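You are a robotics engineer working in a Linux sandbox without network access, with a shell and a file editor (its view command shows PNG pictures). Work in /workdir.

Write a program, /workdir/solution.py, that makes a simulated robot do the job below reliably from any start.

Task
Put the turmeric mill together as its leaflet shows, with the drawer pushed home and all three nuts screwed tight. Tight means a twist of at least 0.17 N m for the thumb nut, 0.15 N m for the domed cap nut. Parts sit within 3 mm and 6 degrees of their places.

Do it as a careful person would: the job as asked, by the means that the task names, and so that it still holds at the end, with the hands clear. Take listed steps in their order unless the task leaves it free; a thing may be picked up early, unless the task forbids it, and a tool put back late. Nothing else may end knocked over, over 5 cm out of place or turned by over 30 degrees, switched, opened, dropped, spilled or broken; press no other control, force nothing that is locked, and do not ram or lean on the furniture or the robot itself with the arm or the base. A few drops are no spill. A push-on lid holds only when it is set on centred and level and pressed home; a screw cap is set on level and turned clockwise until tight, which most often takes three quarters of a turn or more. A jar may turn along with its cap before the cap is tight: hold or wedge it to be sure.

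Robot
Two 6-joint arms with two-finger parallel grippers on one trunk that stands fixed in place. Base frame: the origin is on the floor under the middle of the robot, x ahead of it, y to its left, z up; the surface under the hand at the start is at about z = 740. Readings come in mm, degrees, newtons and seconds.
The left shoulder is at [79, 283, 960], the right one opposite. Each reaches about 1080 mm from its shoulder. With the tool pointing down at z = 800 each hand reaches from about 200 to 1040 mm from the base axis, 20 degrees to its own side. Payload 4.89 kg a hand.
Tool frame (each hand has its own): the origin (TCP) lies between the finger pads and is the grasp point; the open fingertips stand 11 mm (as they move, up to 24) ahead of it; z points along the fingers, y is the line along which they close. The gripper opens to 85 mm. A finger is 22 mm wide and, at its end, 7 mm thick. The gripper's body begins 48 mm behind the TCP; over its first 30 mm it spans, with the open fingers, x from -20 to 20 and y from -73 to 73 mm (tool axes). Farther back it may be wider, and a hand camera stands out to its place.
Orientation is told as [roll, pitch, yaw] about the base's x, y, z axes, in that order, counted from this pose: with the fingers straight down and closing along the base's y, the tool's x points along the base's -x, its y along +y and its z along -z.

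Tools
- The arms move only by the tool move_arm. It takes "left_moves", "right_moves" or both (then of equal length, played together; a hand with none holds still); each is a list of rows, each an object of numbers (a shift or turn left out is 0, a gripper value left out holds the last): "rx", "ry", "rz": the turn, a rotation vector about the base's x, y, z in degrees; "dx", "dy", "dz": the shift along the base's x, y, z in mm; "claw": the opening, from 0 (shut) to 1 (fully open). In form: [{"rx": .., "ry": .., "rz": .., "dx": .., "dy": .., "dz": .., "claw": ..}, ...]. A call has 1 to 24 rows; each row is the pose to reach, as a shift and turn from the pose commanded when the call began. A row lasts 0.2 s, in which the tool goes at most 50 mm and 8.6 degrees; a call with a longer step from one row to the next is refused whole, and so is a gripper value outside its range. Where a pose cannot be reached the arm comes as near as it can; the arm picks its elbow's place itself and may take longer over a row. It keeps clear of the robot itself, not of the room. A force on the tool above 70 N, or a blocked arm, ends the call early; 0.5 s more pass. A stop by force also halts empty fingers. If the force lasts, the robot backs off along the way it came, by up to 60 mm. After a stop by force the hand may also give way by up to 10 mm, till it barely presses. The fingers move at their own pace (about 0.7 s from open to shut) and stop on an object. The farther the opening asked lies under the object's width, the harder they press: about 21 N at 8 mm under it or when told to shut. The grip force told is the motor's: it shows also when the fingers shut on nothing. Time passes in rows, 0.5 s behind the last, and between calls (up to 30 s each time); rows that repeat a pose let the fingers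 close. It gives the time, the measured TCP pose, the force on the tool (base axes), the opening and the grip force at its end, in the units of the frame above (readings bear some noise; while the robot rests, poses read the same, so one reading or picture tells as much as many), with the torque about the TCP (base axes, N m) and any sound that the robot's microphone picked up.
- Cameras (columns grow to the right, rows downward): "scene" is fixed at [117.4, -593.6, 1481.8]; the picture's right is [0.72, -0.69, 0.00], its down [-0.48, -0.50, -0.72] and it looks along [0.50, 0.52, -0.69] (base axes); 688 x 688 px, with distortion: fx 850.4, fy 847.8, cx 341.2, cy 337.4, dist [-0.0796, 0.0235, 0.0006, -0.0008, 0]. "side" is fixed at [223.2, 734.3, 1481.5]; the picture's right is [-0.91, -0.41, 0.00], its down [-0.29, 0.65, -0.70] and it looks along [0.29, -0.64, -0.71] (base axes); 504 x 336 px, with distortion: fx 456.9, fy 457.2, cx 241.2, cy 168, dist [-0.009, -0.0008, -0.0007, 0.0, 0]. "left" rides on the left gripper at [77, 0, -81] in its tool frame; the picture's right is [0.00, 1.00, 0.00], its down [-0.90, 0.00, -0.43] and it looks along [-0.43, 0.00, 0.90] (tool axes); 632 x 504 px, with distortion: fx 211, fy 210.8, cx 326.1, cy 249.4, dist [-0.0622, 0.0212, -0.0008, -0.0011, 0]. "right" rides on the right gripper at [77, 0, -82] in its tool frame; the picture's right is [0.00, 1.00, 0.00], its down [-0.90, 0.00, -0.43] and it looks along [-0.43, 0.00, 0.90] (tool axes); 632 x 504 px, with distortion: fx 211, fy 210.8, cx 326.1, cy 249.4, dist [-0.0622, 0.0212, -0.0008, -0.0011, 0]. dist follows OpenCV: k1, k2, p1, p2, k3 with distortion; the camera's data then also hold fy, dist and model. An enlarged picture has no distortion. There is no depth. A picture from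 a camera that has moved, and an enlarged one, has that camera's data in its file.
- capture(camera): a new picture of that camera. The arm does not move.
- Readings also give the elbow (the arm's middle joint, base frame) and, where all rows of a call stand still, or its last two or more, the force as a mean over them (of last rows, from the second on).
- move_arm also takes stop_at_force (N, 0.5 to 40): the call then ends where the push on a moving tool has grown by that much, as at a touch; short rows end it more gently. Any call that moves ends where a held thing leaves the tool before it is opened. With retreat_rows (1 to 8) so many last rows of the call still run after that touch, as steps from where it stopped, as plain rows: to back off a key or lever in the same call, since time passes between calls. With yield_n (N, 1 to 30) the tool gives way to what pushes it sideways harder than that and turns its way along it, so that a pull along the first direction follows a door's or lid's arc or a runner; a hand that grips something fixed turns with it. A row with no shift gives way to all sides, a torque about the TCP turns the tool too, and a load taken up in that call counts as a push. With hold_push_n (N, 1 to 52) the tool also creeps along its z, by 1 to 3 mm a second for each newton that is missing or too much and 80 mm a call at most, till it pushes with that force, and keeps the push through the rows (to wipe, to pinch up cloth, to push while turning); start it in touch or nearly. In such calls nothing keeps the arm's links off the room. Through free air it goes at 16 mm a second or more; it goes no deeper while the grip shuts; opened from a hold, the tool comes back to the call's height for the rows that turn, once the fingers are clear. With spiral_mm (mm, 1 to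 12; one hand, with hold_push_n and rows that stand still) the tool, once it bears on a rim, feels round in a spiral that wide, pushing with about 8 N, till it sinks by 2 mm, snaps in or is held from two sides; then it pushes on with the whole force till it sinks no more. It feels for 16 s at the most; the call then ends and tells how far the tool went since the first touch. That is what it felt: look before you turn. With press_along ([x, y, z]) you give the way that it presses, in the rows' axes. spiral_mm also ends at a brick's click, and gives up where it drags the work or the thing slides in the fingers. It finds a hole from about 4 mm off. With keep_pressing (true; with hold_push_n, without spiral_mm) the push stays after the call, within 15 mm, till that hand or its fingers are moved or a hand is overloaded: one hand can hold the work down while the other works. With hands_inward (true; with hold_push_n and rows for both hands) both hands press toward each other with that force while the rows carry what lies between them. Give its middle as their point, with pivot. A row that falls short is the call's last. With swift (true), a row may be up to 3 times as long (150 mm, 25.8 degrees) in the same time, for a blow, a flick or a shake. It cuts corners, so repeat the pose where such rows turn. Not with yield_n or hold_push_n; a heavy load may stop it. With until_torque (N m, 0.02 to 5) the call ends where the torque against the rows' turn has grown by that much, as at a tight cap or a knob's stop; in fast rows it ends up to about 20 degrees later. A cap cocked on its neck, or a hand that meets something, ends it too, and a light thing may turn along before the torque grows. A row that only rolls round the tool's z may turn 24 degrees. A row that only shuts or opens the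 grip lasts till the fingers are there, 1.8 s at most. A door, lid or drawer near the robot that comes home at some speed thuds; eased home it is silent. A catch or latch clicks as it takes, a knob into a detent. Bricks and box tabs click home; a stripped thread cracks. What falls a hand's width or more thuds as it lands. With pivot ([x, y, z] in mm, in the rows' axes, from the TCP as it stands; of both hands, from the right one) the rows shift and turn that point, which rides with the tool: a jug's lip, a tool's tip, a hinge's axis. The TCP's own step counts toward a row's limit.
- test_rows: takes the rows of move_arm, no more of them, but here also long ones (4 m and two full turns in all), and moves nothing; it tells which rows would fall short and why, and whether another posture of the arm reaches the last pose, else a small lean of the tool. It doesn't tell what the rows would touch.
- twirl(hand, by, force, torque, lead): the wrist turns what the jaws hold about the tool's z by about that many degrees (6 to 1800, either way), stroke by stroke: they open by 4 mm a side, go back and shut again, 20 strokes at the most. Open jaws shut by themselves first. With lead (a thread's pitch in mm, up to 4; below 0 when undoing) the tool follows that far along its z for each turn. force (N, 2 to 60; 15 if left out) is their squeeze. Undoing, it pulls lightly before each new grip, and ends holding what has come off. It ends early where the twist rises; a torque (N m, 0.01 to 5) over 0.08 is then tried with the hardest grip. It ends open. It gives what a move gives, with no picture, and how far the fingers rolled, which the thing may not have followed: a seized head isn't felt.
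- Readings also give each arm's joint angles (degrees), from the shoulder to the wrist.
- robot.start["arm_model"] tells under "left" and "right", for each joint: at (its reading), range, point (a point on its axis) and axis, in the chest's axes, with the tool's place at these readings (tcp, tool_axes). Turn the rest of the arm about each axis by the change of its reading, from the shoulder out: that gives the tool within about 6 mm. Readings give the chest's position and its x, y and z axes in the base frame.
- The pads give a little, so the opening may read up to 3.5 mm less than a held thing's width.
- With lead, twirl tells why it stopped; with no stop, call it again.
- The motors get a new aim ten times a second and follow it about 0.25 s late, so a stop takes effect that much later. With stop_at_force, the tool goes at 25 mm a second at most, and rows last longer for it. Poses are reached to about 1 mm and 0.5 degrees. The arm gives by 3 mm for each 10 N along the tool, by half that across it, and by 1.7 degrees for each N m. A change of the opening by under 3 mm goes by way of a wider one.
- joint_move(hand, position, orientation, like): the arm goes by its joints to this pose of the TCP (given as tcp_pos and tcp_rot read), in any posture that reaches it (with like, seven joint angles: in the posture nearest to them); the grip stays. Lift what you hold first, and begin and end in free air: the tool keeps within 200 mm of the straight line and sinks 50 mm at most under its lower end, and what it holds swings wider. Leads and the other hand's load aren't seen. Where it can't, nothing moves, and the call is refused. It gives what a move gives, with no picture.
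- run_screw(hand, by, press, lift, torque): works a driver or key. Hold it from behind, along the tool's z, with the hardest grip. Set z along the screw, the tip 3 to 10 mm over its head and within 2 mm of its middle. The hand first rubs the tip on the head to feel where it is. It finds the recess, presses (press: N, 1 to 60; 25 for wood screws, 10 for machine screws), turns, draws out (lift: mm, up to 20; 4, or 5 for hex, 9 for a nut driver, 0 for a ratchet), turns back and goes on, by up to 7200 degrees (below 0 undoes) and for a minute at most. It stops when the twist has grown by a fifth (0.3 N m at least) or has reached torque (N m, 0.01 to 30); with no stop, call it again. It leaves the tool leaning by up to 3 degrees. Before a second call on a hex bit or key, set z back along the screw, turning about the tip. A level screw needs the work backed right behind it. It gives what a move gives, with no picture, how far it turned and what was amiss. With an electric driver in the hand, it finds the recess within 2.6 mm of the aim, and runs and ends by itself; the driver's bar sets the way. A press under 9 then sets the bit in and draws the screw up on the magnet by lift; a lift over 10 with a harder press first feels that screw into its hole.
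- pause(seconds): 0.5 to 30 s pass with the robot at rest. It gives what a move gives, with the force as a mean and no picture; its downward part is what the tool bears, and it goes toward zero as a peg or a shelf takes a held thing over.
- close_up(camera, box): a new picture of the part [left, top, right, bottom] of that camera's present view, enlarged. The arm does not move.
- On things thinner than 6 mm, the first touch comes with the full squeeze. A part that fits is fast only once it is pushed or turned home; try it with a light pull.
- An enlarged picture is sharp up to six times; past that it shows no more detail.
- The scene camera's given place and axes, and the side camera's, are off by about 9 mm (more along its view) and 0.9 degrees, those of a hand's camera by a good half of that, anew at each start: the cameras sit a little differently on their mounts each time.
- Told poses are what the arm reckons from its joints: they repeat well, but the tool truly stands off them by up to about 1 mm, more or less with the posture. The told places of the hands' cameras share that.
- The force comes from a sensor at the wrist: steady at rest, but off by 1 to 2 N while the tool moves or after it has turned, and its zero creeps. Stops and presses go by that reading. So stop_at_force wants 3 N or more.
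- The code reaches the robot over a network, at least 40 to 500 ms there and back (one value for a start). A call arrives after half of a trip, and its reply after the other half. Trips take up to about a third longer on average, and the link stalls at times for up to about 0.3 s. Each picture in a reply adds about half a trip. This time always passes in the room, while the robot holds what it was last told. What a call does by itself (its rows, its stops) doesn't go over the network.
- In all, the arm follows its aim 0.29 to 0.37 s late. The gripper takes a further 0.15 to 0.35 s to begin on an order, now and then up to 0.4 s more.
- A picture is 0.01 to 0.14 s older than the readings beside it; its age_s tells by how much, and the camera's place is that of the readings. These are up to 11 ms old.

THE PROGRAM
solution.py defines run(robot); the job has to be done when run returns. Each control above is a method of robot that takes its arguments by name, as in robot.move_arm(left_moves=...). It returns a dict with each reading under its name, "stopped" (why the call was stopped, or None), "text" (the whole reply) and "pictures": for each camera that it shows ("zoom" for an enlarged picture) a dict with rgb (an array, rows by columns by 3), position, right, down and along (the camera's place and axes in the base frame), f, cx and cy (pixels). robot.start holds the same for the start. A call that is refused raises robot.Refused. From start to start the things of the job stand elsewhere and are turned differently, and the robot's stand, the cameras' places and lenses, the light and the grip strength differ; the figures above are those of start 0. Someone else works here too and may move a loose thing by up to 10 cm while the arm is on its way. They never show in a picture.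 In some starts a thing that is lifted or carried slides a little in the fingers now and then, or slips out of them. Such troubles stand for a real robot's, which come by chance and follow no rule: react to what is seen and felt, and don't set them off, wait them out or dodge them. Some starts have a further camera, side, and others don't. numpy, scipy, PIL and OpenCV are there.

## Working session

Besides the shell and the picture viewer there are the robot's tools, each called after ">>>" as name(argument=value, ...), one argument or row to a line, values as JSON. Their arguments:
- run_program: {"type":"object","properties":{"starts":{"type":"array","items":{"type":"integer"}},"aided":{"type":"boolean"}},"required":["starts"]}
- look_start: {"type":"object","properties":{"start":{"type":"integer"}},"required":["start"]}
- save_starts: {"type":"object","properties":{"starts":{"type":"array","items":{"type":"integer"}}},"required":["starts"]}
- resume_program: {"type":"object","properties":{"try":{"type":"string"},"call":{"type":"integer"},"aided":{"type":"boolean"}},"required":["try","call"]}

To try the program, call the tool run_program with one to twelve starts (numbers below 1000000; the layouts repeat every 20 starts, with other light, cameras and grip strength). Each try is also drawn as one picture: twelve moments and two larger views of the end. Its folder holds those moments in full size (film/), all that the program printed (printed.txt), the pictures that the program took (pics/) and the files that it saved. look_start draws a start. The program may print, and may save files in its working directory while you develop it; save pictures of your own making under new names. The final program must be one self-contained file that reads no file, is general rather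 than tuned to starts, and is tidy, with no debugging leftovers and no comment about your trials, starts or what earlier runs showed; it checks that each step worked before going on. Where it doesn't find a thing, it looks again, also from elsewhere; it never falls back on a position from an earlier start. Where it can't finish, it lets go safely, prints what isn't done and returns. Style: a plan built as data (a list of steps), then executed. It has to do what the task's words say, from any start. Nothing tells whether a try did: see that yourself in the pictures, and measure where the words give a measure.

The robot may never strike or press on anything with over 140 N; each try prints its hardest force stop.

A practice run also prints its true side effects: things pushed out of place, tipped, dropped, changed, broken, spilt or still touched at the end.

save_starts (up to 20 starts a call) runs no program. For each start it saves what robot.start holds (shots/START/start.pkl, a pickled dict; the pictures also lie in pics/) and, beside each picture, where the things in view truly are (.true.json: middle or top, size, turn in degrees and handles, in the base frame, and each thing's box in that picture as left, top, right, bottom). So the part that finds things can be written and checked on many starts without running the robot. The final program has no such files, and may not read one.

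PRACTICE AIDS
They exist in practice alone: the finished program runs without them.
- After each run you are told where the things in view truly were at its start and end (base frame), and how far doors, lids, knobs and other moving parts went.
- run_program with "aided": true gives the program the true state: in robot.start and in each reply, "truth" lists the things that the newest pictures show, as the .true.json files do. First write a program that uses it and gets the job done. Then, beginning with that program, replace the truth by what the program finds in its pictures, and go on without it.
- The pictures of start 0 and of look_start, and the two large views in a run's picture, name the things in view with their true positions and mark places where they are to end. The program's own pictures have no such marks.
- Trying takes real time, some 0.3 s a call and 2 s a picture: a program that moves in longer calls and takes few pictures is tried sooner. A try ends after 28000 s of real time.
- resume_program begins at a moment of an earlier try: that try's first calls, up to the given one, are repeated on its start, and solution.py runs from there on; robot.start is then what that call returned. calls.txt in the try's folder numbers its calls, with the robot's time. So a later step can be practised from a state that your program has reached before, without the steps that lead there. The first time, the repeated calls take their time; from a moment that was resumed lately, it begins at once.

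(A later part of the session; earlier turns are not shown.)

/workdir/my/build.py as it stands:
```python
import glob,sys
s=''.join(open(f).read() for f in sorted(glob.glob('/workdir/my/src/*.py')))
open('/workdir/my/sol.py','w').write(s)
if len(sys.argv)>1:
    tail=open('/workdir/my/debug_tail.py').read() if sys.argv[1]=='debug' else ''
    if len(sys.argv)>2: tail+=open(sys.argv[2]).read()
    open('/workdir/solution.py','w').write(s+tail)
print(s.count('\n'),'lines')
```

>>> run_program(
  starts=[302,303,304,305,306,307,308,309,318,320,321,313],
)

```text
start 302: the program ran to its end; ended at 1065 s after 440 calls; force stops 0; side effects: none; picture: runs/032_start302/film.png
truly, at the start (base frame, mm): mill box middle [649.0, -73.0, 787.0], turned -92.0 degrees; mill drawer middle [523.0, 80.0, 761.0], turned -103.0 degrees; ring burr middle [790.0, -34.0, 755.0], turned 120.0 degrees; burr shaft middle [730.0, 87.0, 803.0], turned -88.0 degrees; mill hopper middle [708.0, -275.0, 766.0], turned -93.0 degrees; hopper lid middle [552.0, 232.0, 753.0], turned -168.0 degrees; grind collar middle [802.0, 109.0, 746.0], turned -23.0 degrees; mill crank middle [831.0, -215.0, 758.0], turned -113.0 degrees; thumb nut middle [495.0, -290.0, 748.0], turned -5.0 degrees; thumb nut middle [561.0, -223.0, 748.0], turned -71.0 degrees; domed cap nut middle [510.0, -115.0, 750.0], turned -145.0 degrees; day turntable middle [690.0, -475.0, 767.0], turned -90.0 degrees
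truly, at the end (base frame, mm): mill box middle [649.0, -73.0, 787.0], turned -92.0 degrees; mill drawer middle [617.0, -72.0, 773.0], turned -92.0 degrees; ring burr middle [650.0, -73.0, 815.0], turned 120.0 degrees; burr shaft middle [649.0, -74.0, 863.0], turned 74.0 degrees; mill hopper middle [649.0, -73.0, 844.0], turned -93.0 degrees; hopper lid middle [649.0, -74.0, 876.0], turned -171.0 degrees; grind collar middle [649.0, -74.0, 896.0], turned -28.0 degrees; mill crank middle [646.0, -114.0, 921.0], turned -94.0 degrees; thumb nut middle [595.0, -15.0, 830.0], turned -7.0 degrees; thumb nut middle [703.0, -131.0, 830.0], turned 140.0 degrees; domed cap nut middle [649.0, -76.0, 924.0], turned -26.0 degrees; day turntable middle [690.0, -475.0, 767.0], turned -90.0 degrees; carousel foot middle [690.0, -690.0, 815.0], turned -90.0 degrees
Could not set the ring burr in: the ring burr did not go in.
The mill is put together.

start 303: the program ran to its end; ended at 820 s after 401 calls; force stops 0; side effects: none; picture: runs/032_start303/film.png
truly, at the start (base frame, mm): mill box middle [668.0, -109.0, 787.0], turned -103.0 degrees; mill drawer middle [702.0, 63.0, 761.0], turned 167.0 degrees; ring burr middle [491.0, -2.0, 755.0], turned -20.0 degrees; burr shaft middle [807.0, -51.0, 803.0], turned -121.0 degrees; mill hopper middle [702.0, -303.0, 766.0], turned -90.0 degrees; hopper lid middle [674.0, 198.0, 753.0], turned -154.0 degrees; grind collar middle [578.0, 79.0, 746.0], turned -53.0 degrees; mill crank middle [818.0, -227.0, 758.0], turned -76.0 degrees; thumb nut middle [550.0, -337.0, 748.0], turned -21.0 degrees; thumb nut middle [498.0, -175.0, 748.0], turned 51.0 degrees; domed cap nut middle [519.0, -71.0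, 750.0], turned 166.0 degrees; day turntable middle [690.0, -525.0, 767.0], turned -90.0 degrees
truly, at the end (base frame, mm): mill box middle [668.0, -109.0, 787.0], turned -103.0 degrees; mill drawer middle [637.0, -102.0, 773.0], turned -103.0 degrees; ring burr middle [667.0, -109.0, 815.0], turned -18.0 degrees; burr shaft middle [668.0, -109.0, 863.0], turned 19.0 degrees; mill hopper middle [667.0, -109.0, 844.0], turned -103.0 degrees; hopper lid middle [668.0, -109.0, 876.0], turned -151.0 degrees; grind collar middle [668.0, -109.0, 896.0], turned -51.0 degrees; mill crank middle [660.0, -146.0, 922.0], turned -103.0 degrees; thumb nut middle [710.0, -177.0, 830.0], turned 171.0 degrees; thumb nut middle [626.0, -42.0, 830.0], turned 41.0 degrees; domed cap nut middle [668.0, -109.0, 924.0], turned -93.0 degrees; day turntable middle [690.0, -525.0, 767.0], turned -90.0 degrees
The mill is put together.

start 304: the program ran to its end; ended at 863 s after 411 calls; force stops 0; side effects: none; picture: runs/032_start304/film.png
truly, at the start (base frame, mm): mill box middle [663.0, -31.0, 787.0], turned -89.0 degrees; mill drawer middle [542.0, 275.0, 761.0], turned 164.0 degrees; ring burr middle [703.0, 189.0, 755.0], turned 44.0 degrees; burr shaft middle [798.0, 71.0, 803.0], turned -68.0 degrees; mill hopper middle [707.0, -199.0, 766.0], turned -90.0 degrees; hopper lid middle [482.0, 100.0, 753.0], turned -71.0 degrees; grind collar middle [760.0, 325.0, 746.0], turned -42.0 degrees; mill crank middle [820.0, -206.0, 758.0], turned 79.0 degrees; thumb nut middle [776.0, -12.0, 748.0], turned 120.0 degrees; thumb nut middle [518.0, 1.0, 748.0], turned -77.0 degrees; domed cap nut middle [511.0, -66.0, 750.0], turned -15.0 degrees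; compress cloth middle [873.0, 625.0, 749.0], its own corners [[762.0, 769.0, 741.0], [956.0, 767.0, 744.0], [968.0, 497.0, 741.0], [769.0, 489.0, 741.0]], 45% lying open; day turntable middle [690.0, -425.0, 767.0], turned -90.0 degrees
truly, at the end (base frame, mm): mill box middle [663.0, -30.0, 787.0], turned -89.0 degrees; mill drawer middle [631.0, -31.0, 773.0], turned -89.0 degrees; ring burr middle [663.0, -31.0, 815.0], turned 46.0 degrees; burr shaft middle [664.0, -30.0, 863.0], turned 91.0 degrees; mill hopper middle [663.0, -31.0, 844.0], turned -89.0 degrees; hopper lid middle [664.0, -31.0, 876.0], turned -70.0 degrees; grind collar middle [664.0, -30.0, 896.0], turned -40.0 degrees; mill crank middle [666.0, -69.0, 922.0], turned -89.0 degrees; thumb nut middle [720.0, -85.0, 830.0], turned 104.0 degrees; thumb nut middle [606.0, 24.0, 830.0], turned -108.0 degrees; domed cap nut middle [664.0, -30.0, 924.0], turned 82.0 degrees; day turntable middle [690.0, -425.0, 767.0], turned -90.0 degrees; carousel foot middle [690.0, -640.0, 815.0], turned -90.0 degrees
The mill is put together.

start 305: the program ran to its end; ended at 818 s after 396 calls; force stops 0; side effects: none; picture: runs/032_start305/film.png
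truly, at the start (base frame, mm): mill box middle [643.0, 107.0, 787.0], turned -86.0 degrees; mill drawer middle [424.0, 183.0, 761.0], turned 29.0 degrees; ring burr middle [649.0, 447.0, 755.0], turned -37.0 degrees; burr shaft middle [784.0, 241.0, 803.0], turned -60.0 degrees; mill hopper middle [697.0, -92.0, 766.0], turned -73.0 degrees; hopper lid middle [553.0, 272.0, 753.0], turned -115.0 degrees; grind collar middle [757.0, 361.0, 746.0], turned -43.0 degrees; mill crank middle [448.0, 32.0, 758.0], turned 88.0 degrees; thumb nut middle [818.0, 59.0, 748.0], turned -134.0 degrees; thumb nut middle [527.0, -208.0, 748.0], turned -178.0 degrees; domed cap nut middle [816.0, -94.0, 750.0], turned 4.0 degrees; day turntable middle [690.0, -325.0, 767.0], turned -90.0 degrees
truly, at the end (base frame, mm): mill box middle [643.0, 107.0, 787.0], turned -86.0 degrees; mill drawer middle [611.0, 105.0, 773.0], turned -86.0 degrees; ring burr middle [642.0, 106.0, 815.0], turned -34.0 degrees; burr shaft middle [643.0, 107.0, 863.0], turned 151.0 degrees; mill hopper middle [642.0, 107.0, 844.0], turned -87.0 degrees; hopper lid middle [643.0, 107.0, 876.0], turned -111.0 degrees; grind collar middle [643.0, 107.0, 896.0], turned -39.0 degrees; mill crank middle [646.0, 69.0, 922.0], turned -86.0 degrees; thumb nut middle [702.0, 54.0, 830.0], turned 74.0 degrees; thumb nut middle [583.0, 159.0, 830.0], turned -142.0 degrees; domed cap nut middle [643.0, 107.0, 924.0], turned -168.0 degrees; carousel foot middle [690.0, -540.0, 815.0], turned -90.0 degrees; day turntable middle [690.0, -325.0, 767.0], turned -90.0 degrees
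The mill is put together.

start 306: the program ran to its end; ended at 785 s after 384 calls; force stops 0; side effects: none; picture: runs/032_start306/film.png
truly, at the start (base frame, mm): mill box middle [631.0, -24.0, 787.0], turned -83.0 degrees; mill drawer middle [532.0, 115.0, 761.0], turned -88.0 degrees; ring burr middle [515.0, 218.0, 755.0], turned 79.0 degrees; burr shaft middle [751.0, 137.0, 803.0], turned -80.0 degrees; mill hopper middle [592.0, -217.0, 766.0], turned -76.0 degrees; hopper lid middle [557.0, 323.0, 753.0], turned 87.0 degrees; grind collar middle [769.0, -6.0, 746.0], turned 151.0 degrees; mill crank middle [731.0, -191.0, 758.0], turned -106.0 degrees; thumb nut middle [413.0, -176.0, 748.0], turned 156.0 degrees; thumb nut middle [471.0, -33.0, 748.0], turned 36.0 degrees; domed cap nut middle [395.0, -283.0, 750.0], turned -134.0 degrees; day turntable middle [640.0, -425.0, 767.0], turned -90.0 degrees; bearing ring middle [775.0, -515.0, 746.0], turned -90.0 degrees; column sleeve middle [772.0, -592.0, 764.0], turned -90.0 degrees; mill leaflet middle [923.0, -24.0, 873.0], turned -88.0 degrees; carousel foot middle [640.0, -640.0, 815.0], turned -90.0 degrees
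truly, at the end (base frame, mm): mill box middle [631.0, -25.0, 787.0], turned -83.0 degrees; mill drawer middle [600.0, -29.0, 773.0], turned -83.0 degrees; ring burr middle [631.0, -25.0, 815.0], turned 85.0 degrees; burr shaft middle [632.0, -24.0, 863.0], turned 94.0 degrees; mill hopper middle [631.0, -25.0, 844.0], turned -84.0 degrees; hopper lid middle [631.0, -25.0, 876.0], turned 93.0 degrees; grind collar middle [632.0, -25.0, 896.0], turned 158.0 degrees; mill crank middle [636.0, -62.0, 922.0], turned -83.0 degrees; thumb nut middle [693.0, -74.0, 830.0], turned -11.0 degrees; thumb nut middle [569.0, 24.0, 830.0], turned 41.0 degrees; domed cap nut middle [632.0, -24.0, 924.0], turned -13.0 degrees; day turntable middle [640.0, -425.0, 767.0], turned -90.0 degrees; carousel foot middle [640.0, -640.0, 815.0], turned -90.0 degrees; bearing ring middle [775.0, -515.0, 746.0], turned -90.0 degrees; column sleeve middle [772.0, -592.0, 764.0], turned -90.0 degrees
The mill is put together.

start 307: the program ran to its end; ended at 839 s after 367 calls; force stops 0; side effects: none; picture: runs/032_start307/film.png
truly, at the start (base frame, mm): mill box middle [543.0, 41.0, 787.0], turned -98.0 degrees; mill drawer middle [581.0, 227.0, 761.0], turned 15.0 degrees; ring burr middle [474.0, 250.0, 755.0], turned 53.0 degrees; burr shaft middle [665.0, 34.0, 803.0], turned -92.0 degrees; mill hopper middle [589.0, -161.0, 766.0], turned -77.0 degrees; hopper lid middle [591.0, 367.0, 753.0], turned -128.0 degrees; grind collar middle [332.0, 173.0, 746.0], turned -152.0 degrees; mill crank middle [700.0, 240.0, 758.0], turned 117.0 degrees; thumb nut middle [715.0, -233.0, 748.0], turned -28.0 degrees; thumb nut middle [702.0, -46.0, 748.0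], turned -106.0 degrees; domed cap nut middle [477.0, -205.0, 750.0], turned 78.0 degrees; day turntable middle [590.0, -375.0, 767.0], turned -90.0 degrees; bearing ring middle [725.0, -465.0, 746.0], turned -90.0 degrees; column sleeve middle [722.0, -542.0, 764.0], turned -90.0 degrees; carousel foot middle [590.0, -590.0, 815.0], turned -90.0 degrees; carousel leaflet middle [889.0, -590.0, 873.0], turned -90.0 degrees
truly, at the end (base frame, mm): mill box middle [543.0, 41.0, 787.0], turned -98.0 degrees; mill drawer middle [511.0, 45.0, 773.0], turned -98.0 degrees; ring burr middle [542.0, 40.0, 815.0], turned 60.0 degrees; burr shaft middle [544.0, 41.0, 863.0], turned -96.0 degrees; mill hopper middle [543.0, 41.0, 844.0], turned -98.0 degrees; hopper lid middle [543.0, 40.0, 876.0], turned -121.0 degrees; grind collar middle [543.0, 40.0, 896.0], turned -145.0 degrees; mill crank middle [538.0, 3.0, 922.0], turned -98.0 degrees; thumb nut middle [495.0, 104.0, 830.0], turned -31.0 degrees; thumb nut middle [591.0, -22.0, 830.0], turned 90.0 degrees; domed cap nut middle [544.0, 41.0, 924.0], turned 58.0 degrees; day turntable middle [590.0, -375.0, 767.0], turned -90.0 degrees; carousel foot middle [590.0, -590.0, 815.0], turned -90.0 degrees; column sleeve middle [722.0, -542.0, 764.0], turned -90.0 degrees; ginger shot bottle middle [615.0, -718.0, 782.0], turned -99.0 degrees; bearing ring middle [725.0, -465.0, 746.0], turned -90.0 degrees
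The mill is put together.

start 308: the program ran to its end; ended at 796 s after 377 calls; force stops 0; side effects: none; picture: runs/032_start308/film.png
truly, at the start (base frame, mm): mill box middle [654.0, 14.0, 787.0], turned -90.0 degrees; mill drawer middle [463.0, 13.0, 761.0], turned -66.0 degrees; ring burr middle [661.0, 195.0, 755.0], turned -168.0 degrees; burr shaft middle [788.0, 93.0, 803.0], turned -95.0 degrees; mill hopper middle [653.0, -159.0, 766.0], turned -90.0 degrees; hopper lid middle [778.0, 376.0, 753.0], turned 42.0 degrees; grind collar middle [584.0, 366.0, 746.0], turned 114.0 degrees; mill crank middle [798.0, -31.0, 758.0], turned 110.0 degrees; thumb nut middle [787.0, -149.0, 748.0], turned 49.0 degrees; thumb nut middle [517.0, -123.0, 748.0], turned 85.0 degrees; domed cap nut middle [523.0, -200.0, 750.0], turned -7.0 degrees; day turntable middle [690.0, -375.0, 767.0], turned -90.0 degrees
truly, at the end (base frame, mm): mill box middle [654.0, 13.0, 787.0], turned -90.0 degrees; mill drawer middle [622.0, 13.0, 773.0], turned -90.0 degrees; ring burr middle [654.0, 13.0, 815.0], turned -168.0 degrees; burr shaft middle [654.0, 14.0, 863.0], turned 93.0 degrees; mill hopper middle [653.0, 13.0, 844.0], turned -89.0 degrees; hopper lid middle [654.0, 14.0, 876.0], turned 42.0 degrees; grind collar middle [653.0, 14.0, 896.0], turned 114.0 degrees; mill crank middle [654.0, -24.0, 922.0], turned -90.0 degrees; thumb nut middle [597.0, 69.0, 830.0], turned 59.0 degrees; thumb nut middle [710.0, -42.0, 830.0], turned -90.0 degrees; domed cap nut middle [654.0, 14.0, 924.0], turned 100.0 degrees; day turntable middle [690.0, -375.0, 767.0], turned -90.0 degrees; carousel foot middle [690.0, -590.0, 815.0], turned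 -90.0 degrees
Could not put the crank on: the crank has slipped out of the fingers.
The mill is put together.

start 309: the program ran to its end; ended at 1057 s after 491 calls; force stops 0; side effects: none; picture: runs/032_start309/film.png
truly, at the start (base frame, mm): mill box middle [467.0, -67.0, 787.0], turned -89.0 degrees; mill drawer middle [540.0, 65.0, 761.0], turned 88.0 degrees; ring burr middle [429.0, 231.0, 755.0], turned 155.0 degrees; burr shaft middle [647.0, -3.0, 803.0], turned -69.0 degrees; mill hopper middle [648.0, -265.0, 766.0], turned -105.0 degrees; hopper lid middle [574.0, 230.0, 753.0], turned 108.0 degrees; grind collar middle [411.0, 144.0, 746.0], turned 84.0 degrees; mill crank middle [711.0, -104.0, 758.0], turned -98.0 degrees; thumb nut middle [636.0, 95.0, 748.0], turned 66.0 degrees; thumb nut middle [490.0, -175.0, 748.0], turned -61.0 degrees; domed cap nut middle [533.0, -243.0, 750.0], turned -62.0 degrees; mill leaflet middle [873.0, -126.0, 873.0], turned -88.0 degrees; day turntable middle [590.0, -475.0, 767.0], turned -90.0 degrees
truly, at the end (base frame, mm): mill box middle [467.0, -67.0, 787.0], turned -89.0 degrees; mill drawer middle [435.0, -67.0, 773.0], turned -89.0 degrees; ring burr middle [467.0, -67.0, 815.0], turned -61.0 degrees; burr shaft middle [466.0, -67.0, 863.0], turned 151.0 degrees; mill hopper middle [466.0, -66.0, 844.0], turned -89.0 degrees; hopper lid middle [466.0, -67.0, 876.0], turned -153.0 degrees; grind collar middle [467.0, -67.0, 896.0], turned 84.0 degrees; mill crank middle [468.0, -105.0, 922.0], turned -89.0 degrees; thumb nut middle [410.0, -12.0, 830.0], turned 52.0 degrees; thumb nut middle [524.0, -122.0, 830.0], turned 19.0 degrees; domed cap nut middle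 [466.0, -67.0, 924.0], turned 38.0 degrees; day turntable middle [590.0, -475.0, 767.0], turned -90.0 degrees; carousel foot middle [590.0, -690.0, 815.0], turned -90.0 degrees; bearing ring middle [725.0, -565.0, 746.0], turned -90.0 degrees; column sleeve middle [722.0, -642.0, 764.0], turned -90.0 degrees; compress cloth middle [773.0, 575.0, 749.0], its own corners [[662.0, 719.0, 741.0], [856.0, 717.0, 744.0], [868.0, 447.0, 741.0], [669.0, 439.0, 741.0]], 45% lying open
Could not slide the drawer in: the drawer caught on the box.
Could not set the ring burr in: the ring burr has slipped out of the fingers.
Could not stand the burr shaft in it: the burr shaft has slipped out of the fingers.
Could not put the lid on: the lid has slid in the fingers.
The mill is put together.

start 318: the program ran to its end; ended at 919 s after 424 calls; force stops 0; side effects: none; picture: runs/032_start318/film.png
truly, at the start (base frame, mm): mill box middle [668.0, -58.0, 787.0], turned -92.0 degrees; mill drawer middle [497.0, -171.0, 761.0], turned 37.0 degrees; ring burr middle [557.0, 178.0, 755.0], turned 35.0 degrees; burr shaft middle [814.0, -52.0, 803.0], turned -75.0 degrees; mill hopper middle [679.0, -266.0, 766.0], turned -74.0 degrees; hopper lid middle [723.0, 225.0, 753.0], turned -122.0 degrees; grind collar middle [534.0, 13.0, 746.0], turned -134.0 degrees; mill crank middle [797.0, -264.0, 758.0], turned -92.0 degrees; thumb nut middle [848.0, -264.0, 748.0], turned -16.0 degrees; thumb nut middle [530.0, -59.0, 748.0], turned 76.0 degrees; domed cap nut middle [474.0, -298.0, 750.0], turned -2.0 degrees; day turntable middle [690.0, -475.0, 767.0], turned -90.0 degrees; bearing ring middle [825.0, -565.0, 746.0], turned -90.0 degrees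; carousel foot middle [690.0, -690.0, 815.0], turned -90.0 degrees; column sleeve middle [822.0, -642.0, 764.0], turned -90.0 degrees
truly, at the end (base frame, mm): mill box middle [668.0, -58.0, 787.0], turned -92.0 degrees; mill drawer middle [636.0, -58.0, 773.0], turned -92.0 degrees; ring burr middle [668.0, -58.0, 815.0], turned 33.0 degrees; burr shaft middle [667.0, -58.0, 863.0], turned 91.0 degrees; mill hopper middle [667.0, -58.0, 844.0], turned -92.0 degrees; hopper lid middle [668.0, -58.0, 876.0], turned -124.0 degrees; grind collar middle [668.0, -58.0, 896.0], turned -137.0 degrees; mill crank middle [666.0, -96.0, 922.0], turned -92.0 degrees; thumb nut middle [722.0, -116.0, 830.0], turned 161.0 degrees; thumb nut middle [614.0, 0.0, 830.0], turned 138.0 degrees; domed cap nut middle [667.0, -58.0, 924.0], turned 97.0 degrees; day turntable middle [690.0, -475.0, 767.0], turned -90.0 degrees; carousel foot middle [690.0, -690.0, 815.0], turned -90.0 degrees
Could not screw the first thumb nut tight: the thumb nut has slipped out of the fingers.
The mill is put together.

start 320: the program ran to its end; ended at 858 s after 403 calls; force stops 0; side effects: none; picture: runs/032_start320/film.png
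truly, at the start (base frame, mm): mill box middle [568.0, -17.0, 787.0], turned -97.0 degrees; mill drawer middle [603.0, 161.0, 761.0], turned -9.0 degrees; ring burr middle [437.0, 213.0, 755.0], turned 56.0 degrees; burr shaft middle [729.0, 121.0, 803.0], turned -95.0 degrees; mill hopper middle [541.0, -196.0, 766.0], turned -96.0 degrees; hopper lid middle [547.0, 312.0, 753.0], turned 160.0 degrees; grind collar middle [708.0, 204.0, 746.0], turned -127.0 degrees; mill crank middle [701.0, -150.0, 758.0], turned 114.0 degrees; thumb nut middle [357.0, -22.0, 748.0], turned 46.0 degrees; thumb nut middle [415.0, -140.0, 748.0], turned 44.0 degrees; domed cap nut middle [446.0, 17.0, 750.0], turned -54.0 degrees; day turntable middle [590.0, -425.0, 767.0], turned -90.0 degrees; mill leaflet middle [874.0, -99.0, 873.0], turned -92.0 degrees; bearing ring middle [725.0, -515.0, 746.0], turned -90.0 degrees
truly, at the end (base frame, mm): mill box middle [568.0, -18.0, 787.0], turned -97.0 degrees; mill drawer middle [537.0, -14.0, 773.0], turned -97.0 degrees; ring burr middle [569.0, -17.0, 815.0], turned 49.0 degrees; burr shaft middle [568.0, -18.0, 863.0], turned 76.0 degrees; mill hopper middle [568.0, -17.0, 844.0], turned -97.0 degrees; hopper lid middle [568.0, -18.0, 876.0], turned 154.0 degrees; grind collar middle [569.0, -18.0, 896.0], turned -133.0 degrees; mill crank middle [564.0, -57.0, 921.0], turned -98.0 degrees; thumb nut middle [617.0, -80.0, 830.0], turned -131.0 degrees; thumb nut middle [519.0, 45.0, 830.0], turned 19.0 degrees; domed cap nut middle [568.0, -20.0, 924.0], turned 91.0 degrees; day turntable middle [590.0, -425.0, 767.0], turned -90.0 degrees; carousel foot middle [590.0, -640.0, 815.0], turned -90.0 degrees; bearing ring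 middle [725.0, -515.0, 746.0], turned -90.0 degrees; column sleeve middle [722.0, -592.0, 764.0], turned -90.0 degrees; ginger shot bottle middle [615.0, -768.0, 782.0], turned -99.0 degrees
The mill is put together.

start 321: the program ran to its end; ended at 936 s after 387 calls; force stops 0; side effects: none; picture: runs/032_start321/film.png
truly, at the start (base frame, mm): mill box middle [606.0, -118.0, 787.0], turned -94.0 degrees; mill drawer middle [637.0, 83.0, 761.0], turned -76.0 degrees; ring burr middle [755.0, 79.0, 755.0], turned -18.0 degrees; burr shaft middle [777.0, -25.0, 803.0], turned -71.0 degrees; mill hopper middle [646.0, -312.0, 766.0], turned -92.0 degrees; hopper lid middle [389.0, 64.0, 753.0], turned -94.0 degrees; grind collar middle [422.0, -142.0, 746.0], turned -90.0 degrees; mill crank middle [753.0, -232.0, 758.0], turned -86.0 degrees; thumb nut middle [721.0, -8.0, 748.0], turned -147.0 degrees; thumb nut middle [722.0, -88.0, 748.0], turned -50.0 degrees; domed cap nut middle [486.0, -241.0, 750.0], turned -75.0 degrees; day turntable middle [640.0, -525.0, 767.0], turned -90.0 degrees; bearing ring middle [775.0, -615.0, 746.0], turned -90.0 degrees
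truly, at the end (base frame, mm): mill box middle [606.0, -118.0, 787.0], turned -94.0 degrees; mill drawer middle [574.0, -117.0, 773.0], turned -94.0 degrees; ring burr middle [607.0, -118.0, 815.0], turned -22.0 degrees; burr shaft middle [607.0, -118.0, 863.0], turned 87.0 degrees; mill hopper middle [606.0, -118.0, 844.0], turned -95.0 degrees; hopper lid middle [606.0, -118.0, 876.0], turned -98.0 degrees; grind collar middle [607.0, -118.0, 896.0], turned -95.0 degrees; mill crank middle [604.0, -156.0, 922.0], turned -94.0 degrees; thumb nut middle [554.0, -58.0, 830.0], turned -170.0 degrees; thumb nut middle [658.0, -178.0, 830.0], turned -58.0 degrees; domed cap nut middle [607.0, -118.0, 924.0], turned 5.0 degrees; day turntable middle [640.0, -525.0, 767.0], turned -90.0 degrees; carousel foot middle [640.0, -740.0, 815.0], turned -90.0 degrees
The mill is put together.

start 313: the program ran to its end; ended at 817 s after 397 calls; force stops 0; side effects: none; picture: runs/032_start313/film.png
truly, at the start (base frame, mm): mill box middle [663.0, -25.0, 787.0], turned 72.0 degrees; mill drawer middle [774.0, 136.0, 761.0], turned 98.0 degrees; ring burr middle [651.0, 160.0, 755.0], turned -106.0 degrees; burr shaft middle [792.0, 47.0, 803.0], turned -80.0 degrees; mill hopper middle [743.0, -248.0, 766.0], turned -107.0 degrees; hopper lid middle [613.0, 283.0, 753.0], turned 45.0 degrees; grind collar middle [789.0, 271.0, 746.0], turned 135.0 degrees; mill crank middle [567.0, -247.0, 758.0], turned 51.0 degrees; thumb nut middle [830.0, -13.0, 748.0], turned -10.0 degrees; thumb nut middle [590.0, 105.0, 748.0], turned -83.0 degrees; domed cap nut middle [469.0, -202.0, 750.0], turned 163.0 degrees; day turntable middle [690.0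, -475.0, 767.0], turned -90.0 degrees
truly, at the end (base frame, mm): mill box middle [663.0, -26.0, 787.0], turned 72.0 degrees; mill drawer middle [693.0, -35.0, 773.0], turned 72.0 degrees; ring burr middle [663.0, -25.0, 815.0], turned -105.0 degrees; burr shaft middle [662.0, -26.0, 863.0], turned -104.0 degrees; mill hopper middle [662.0, -25.0, 844.0], turned -108.0 degrees; hopper lid middle [662.0, -25.0, 876.0], turned 41.0 degrees; grind collar middle [661.0, -26.0, 896.0], turned 132.0 degrees; mill crank middle [673.0, 11.0, 922.0], turned 73.0 degrees; thumb nut middle [626.0, 45.0, 830.0], turned -68.0 degrees; thumb nut middle [699.0, -96.0, 830.0], turned 93.0 degrees; domed cap nut middle [662.0, -26.0, 924.0], turned 79.0 degrees; day turntable middle [690.0, -475.0, 767.0], turned -90.0 degrees; carousel foot middle [690.0, -690.0, 815.0], turned -90.0 degrees
Could not set the ring burr in: the ring burr has slipped out of the fingers.
The mill is put together.
```

```bash
cd /workdir; grep -n "DEBUG\|_log\|truth\|open(\|imwrite\|pickle" solution.py | head; wc -l solution.py; ls runs | tail -30; cd my; python3 build.py >/dev/null; diff -q sol.py ../solution.py; diff -rq src src_run032
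```

```text
1079:    def open(self, opening):
1484:            arm.open(grip.opening)
1573:        arm.open(part.shape.grip.opening)
1848:        arm.open(NUT_OPENING)
1877:        arm.open(NUT_OPENING)
1906:            arm.open(NUT_OPENING)
1994:                arm.open(KNOB.grip.opening)
2028:            arm.open(NUT_OPENING)
2041:                arm.open(min(arm.opening + 10, FULL_OPEN))
2102 solution.py
030_start114
030_start115
030_start116
030_start117
030_start118
030_start119
030_start120
030_start121
031_start220
031_start221
031_start222
031_start223
031_start224
031_start225
031_start226
031_start227
031_start228
031_start229
032_start302
032_start303
032_start304
032_start305
032_start306
032_start307
032_start308
032_start309
032_start313
032_start318
032_start320
032_start321
```

View /workdir/runs/032_start302/film.png

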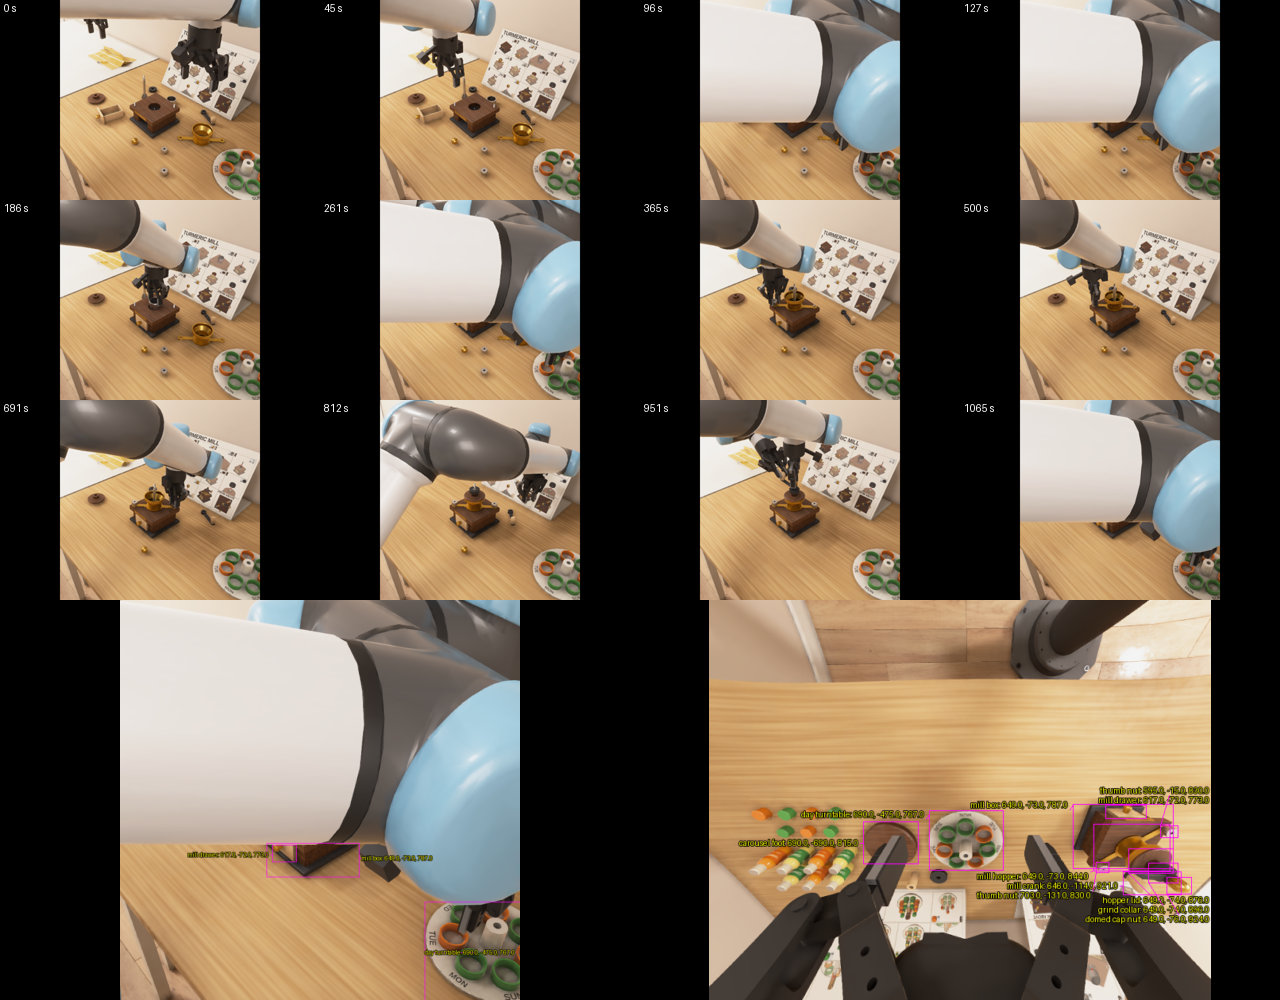

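```bash
cd /workdir; ls runs/032_start302 | head -20; cat runs/032_start302/printed.txt | tail -60
```

```text
calls.txt
film
film.png
pics
printed.txt
solution.py
Could not set the ring burr in: the ring burr did not go in.
The mill is put together.
```

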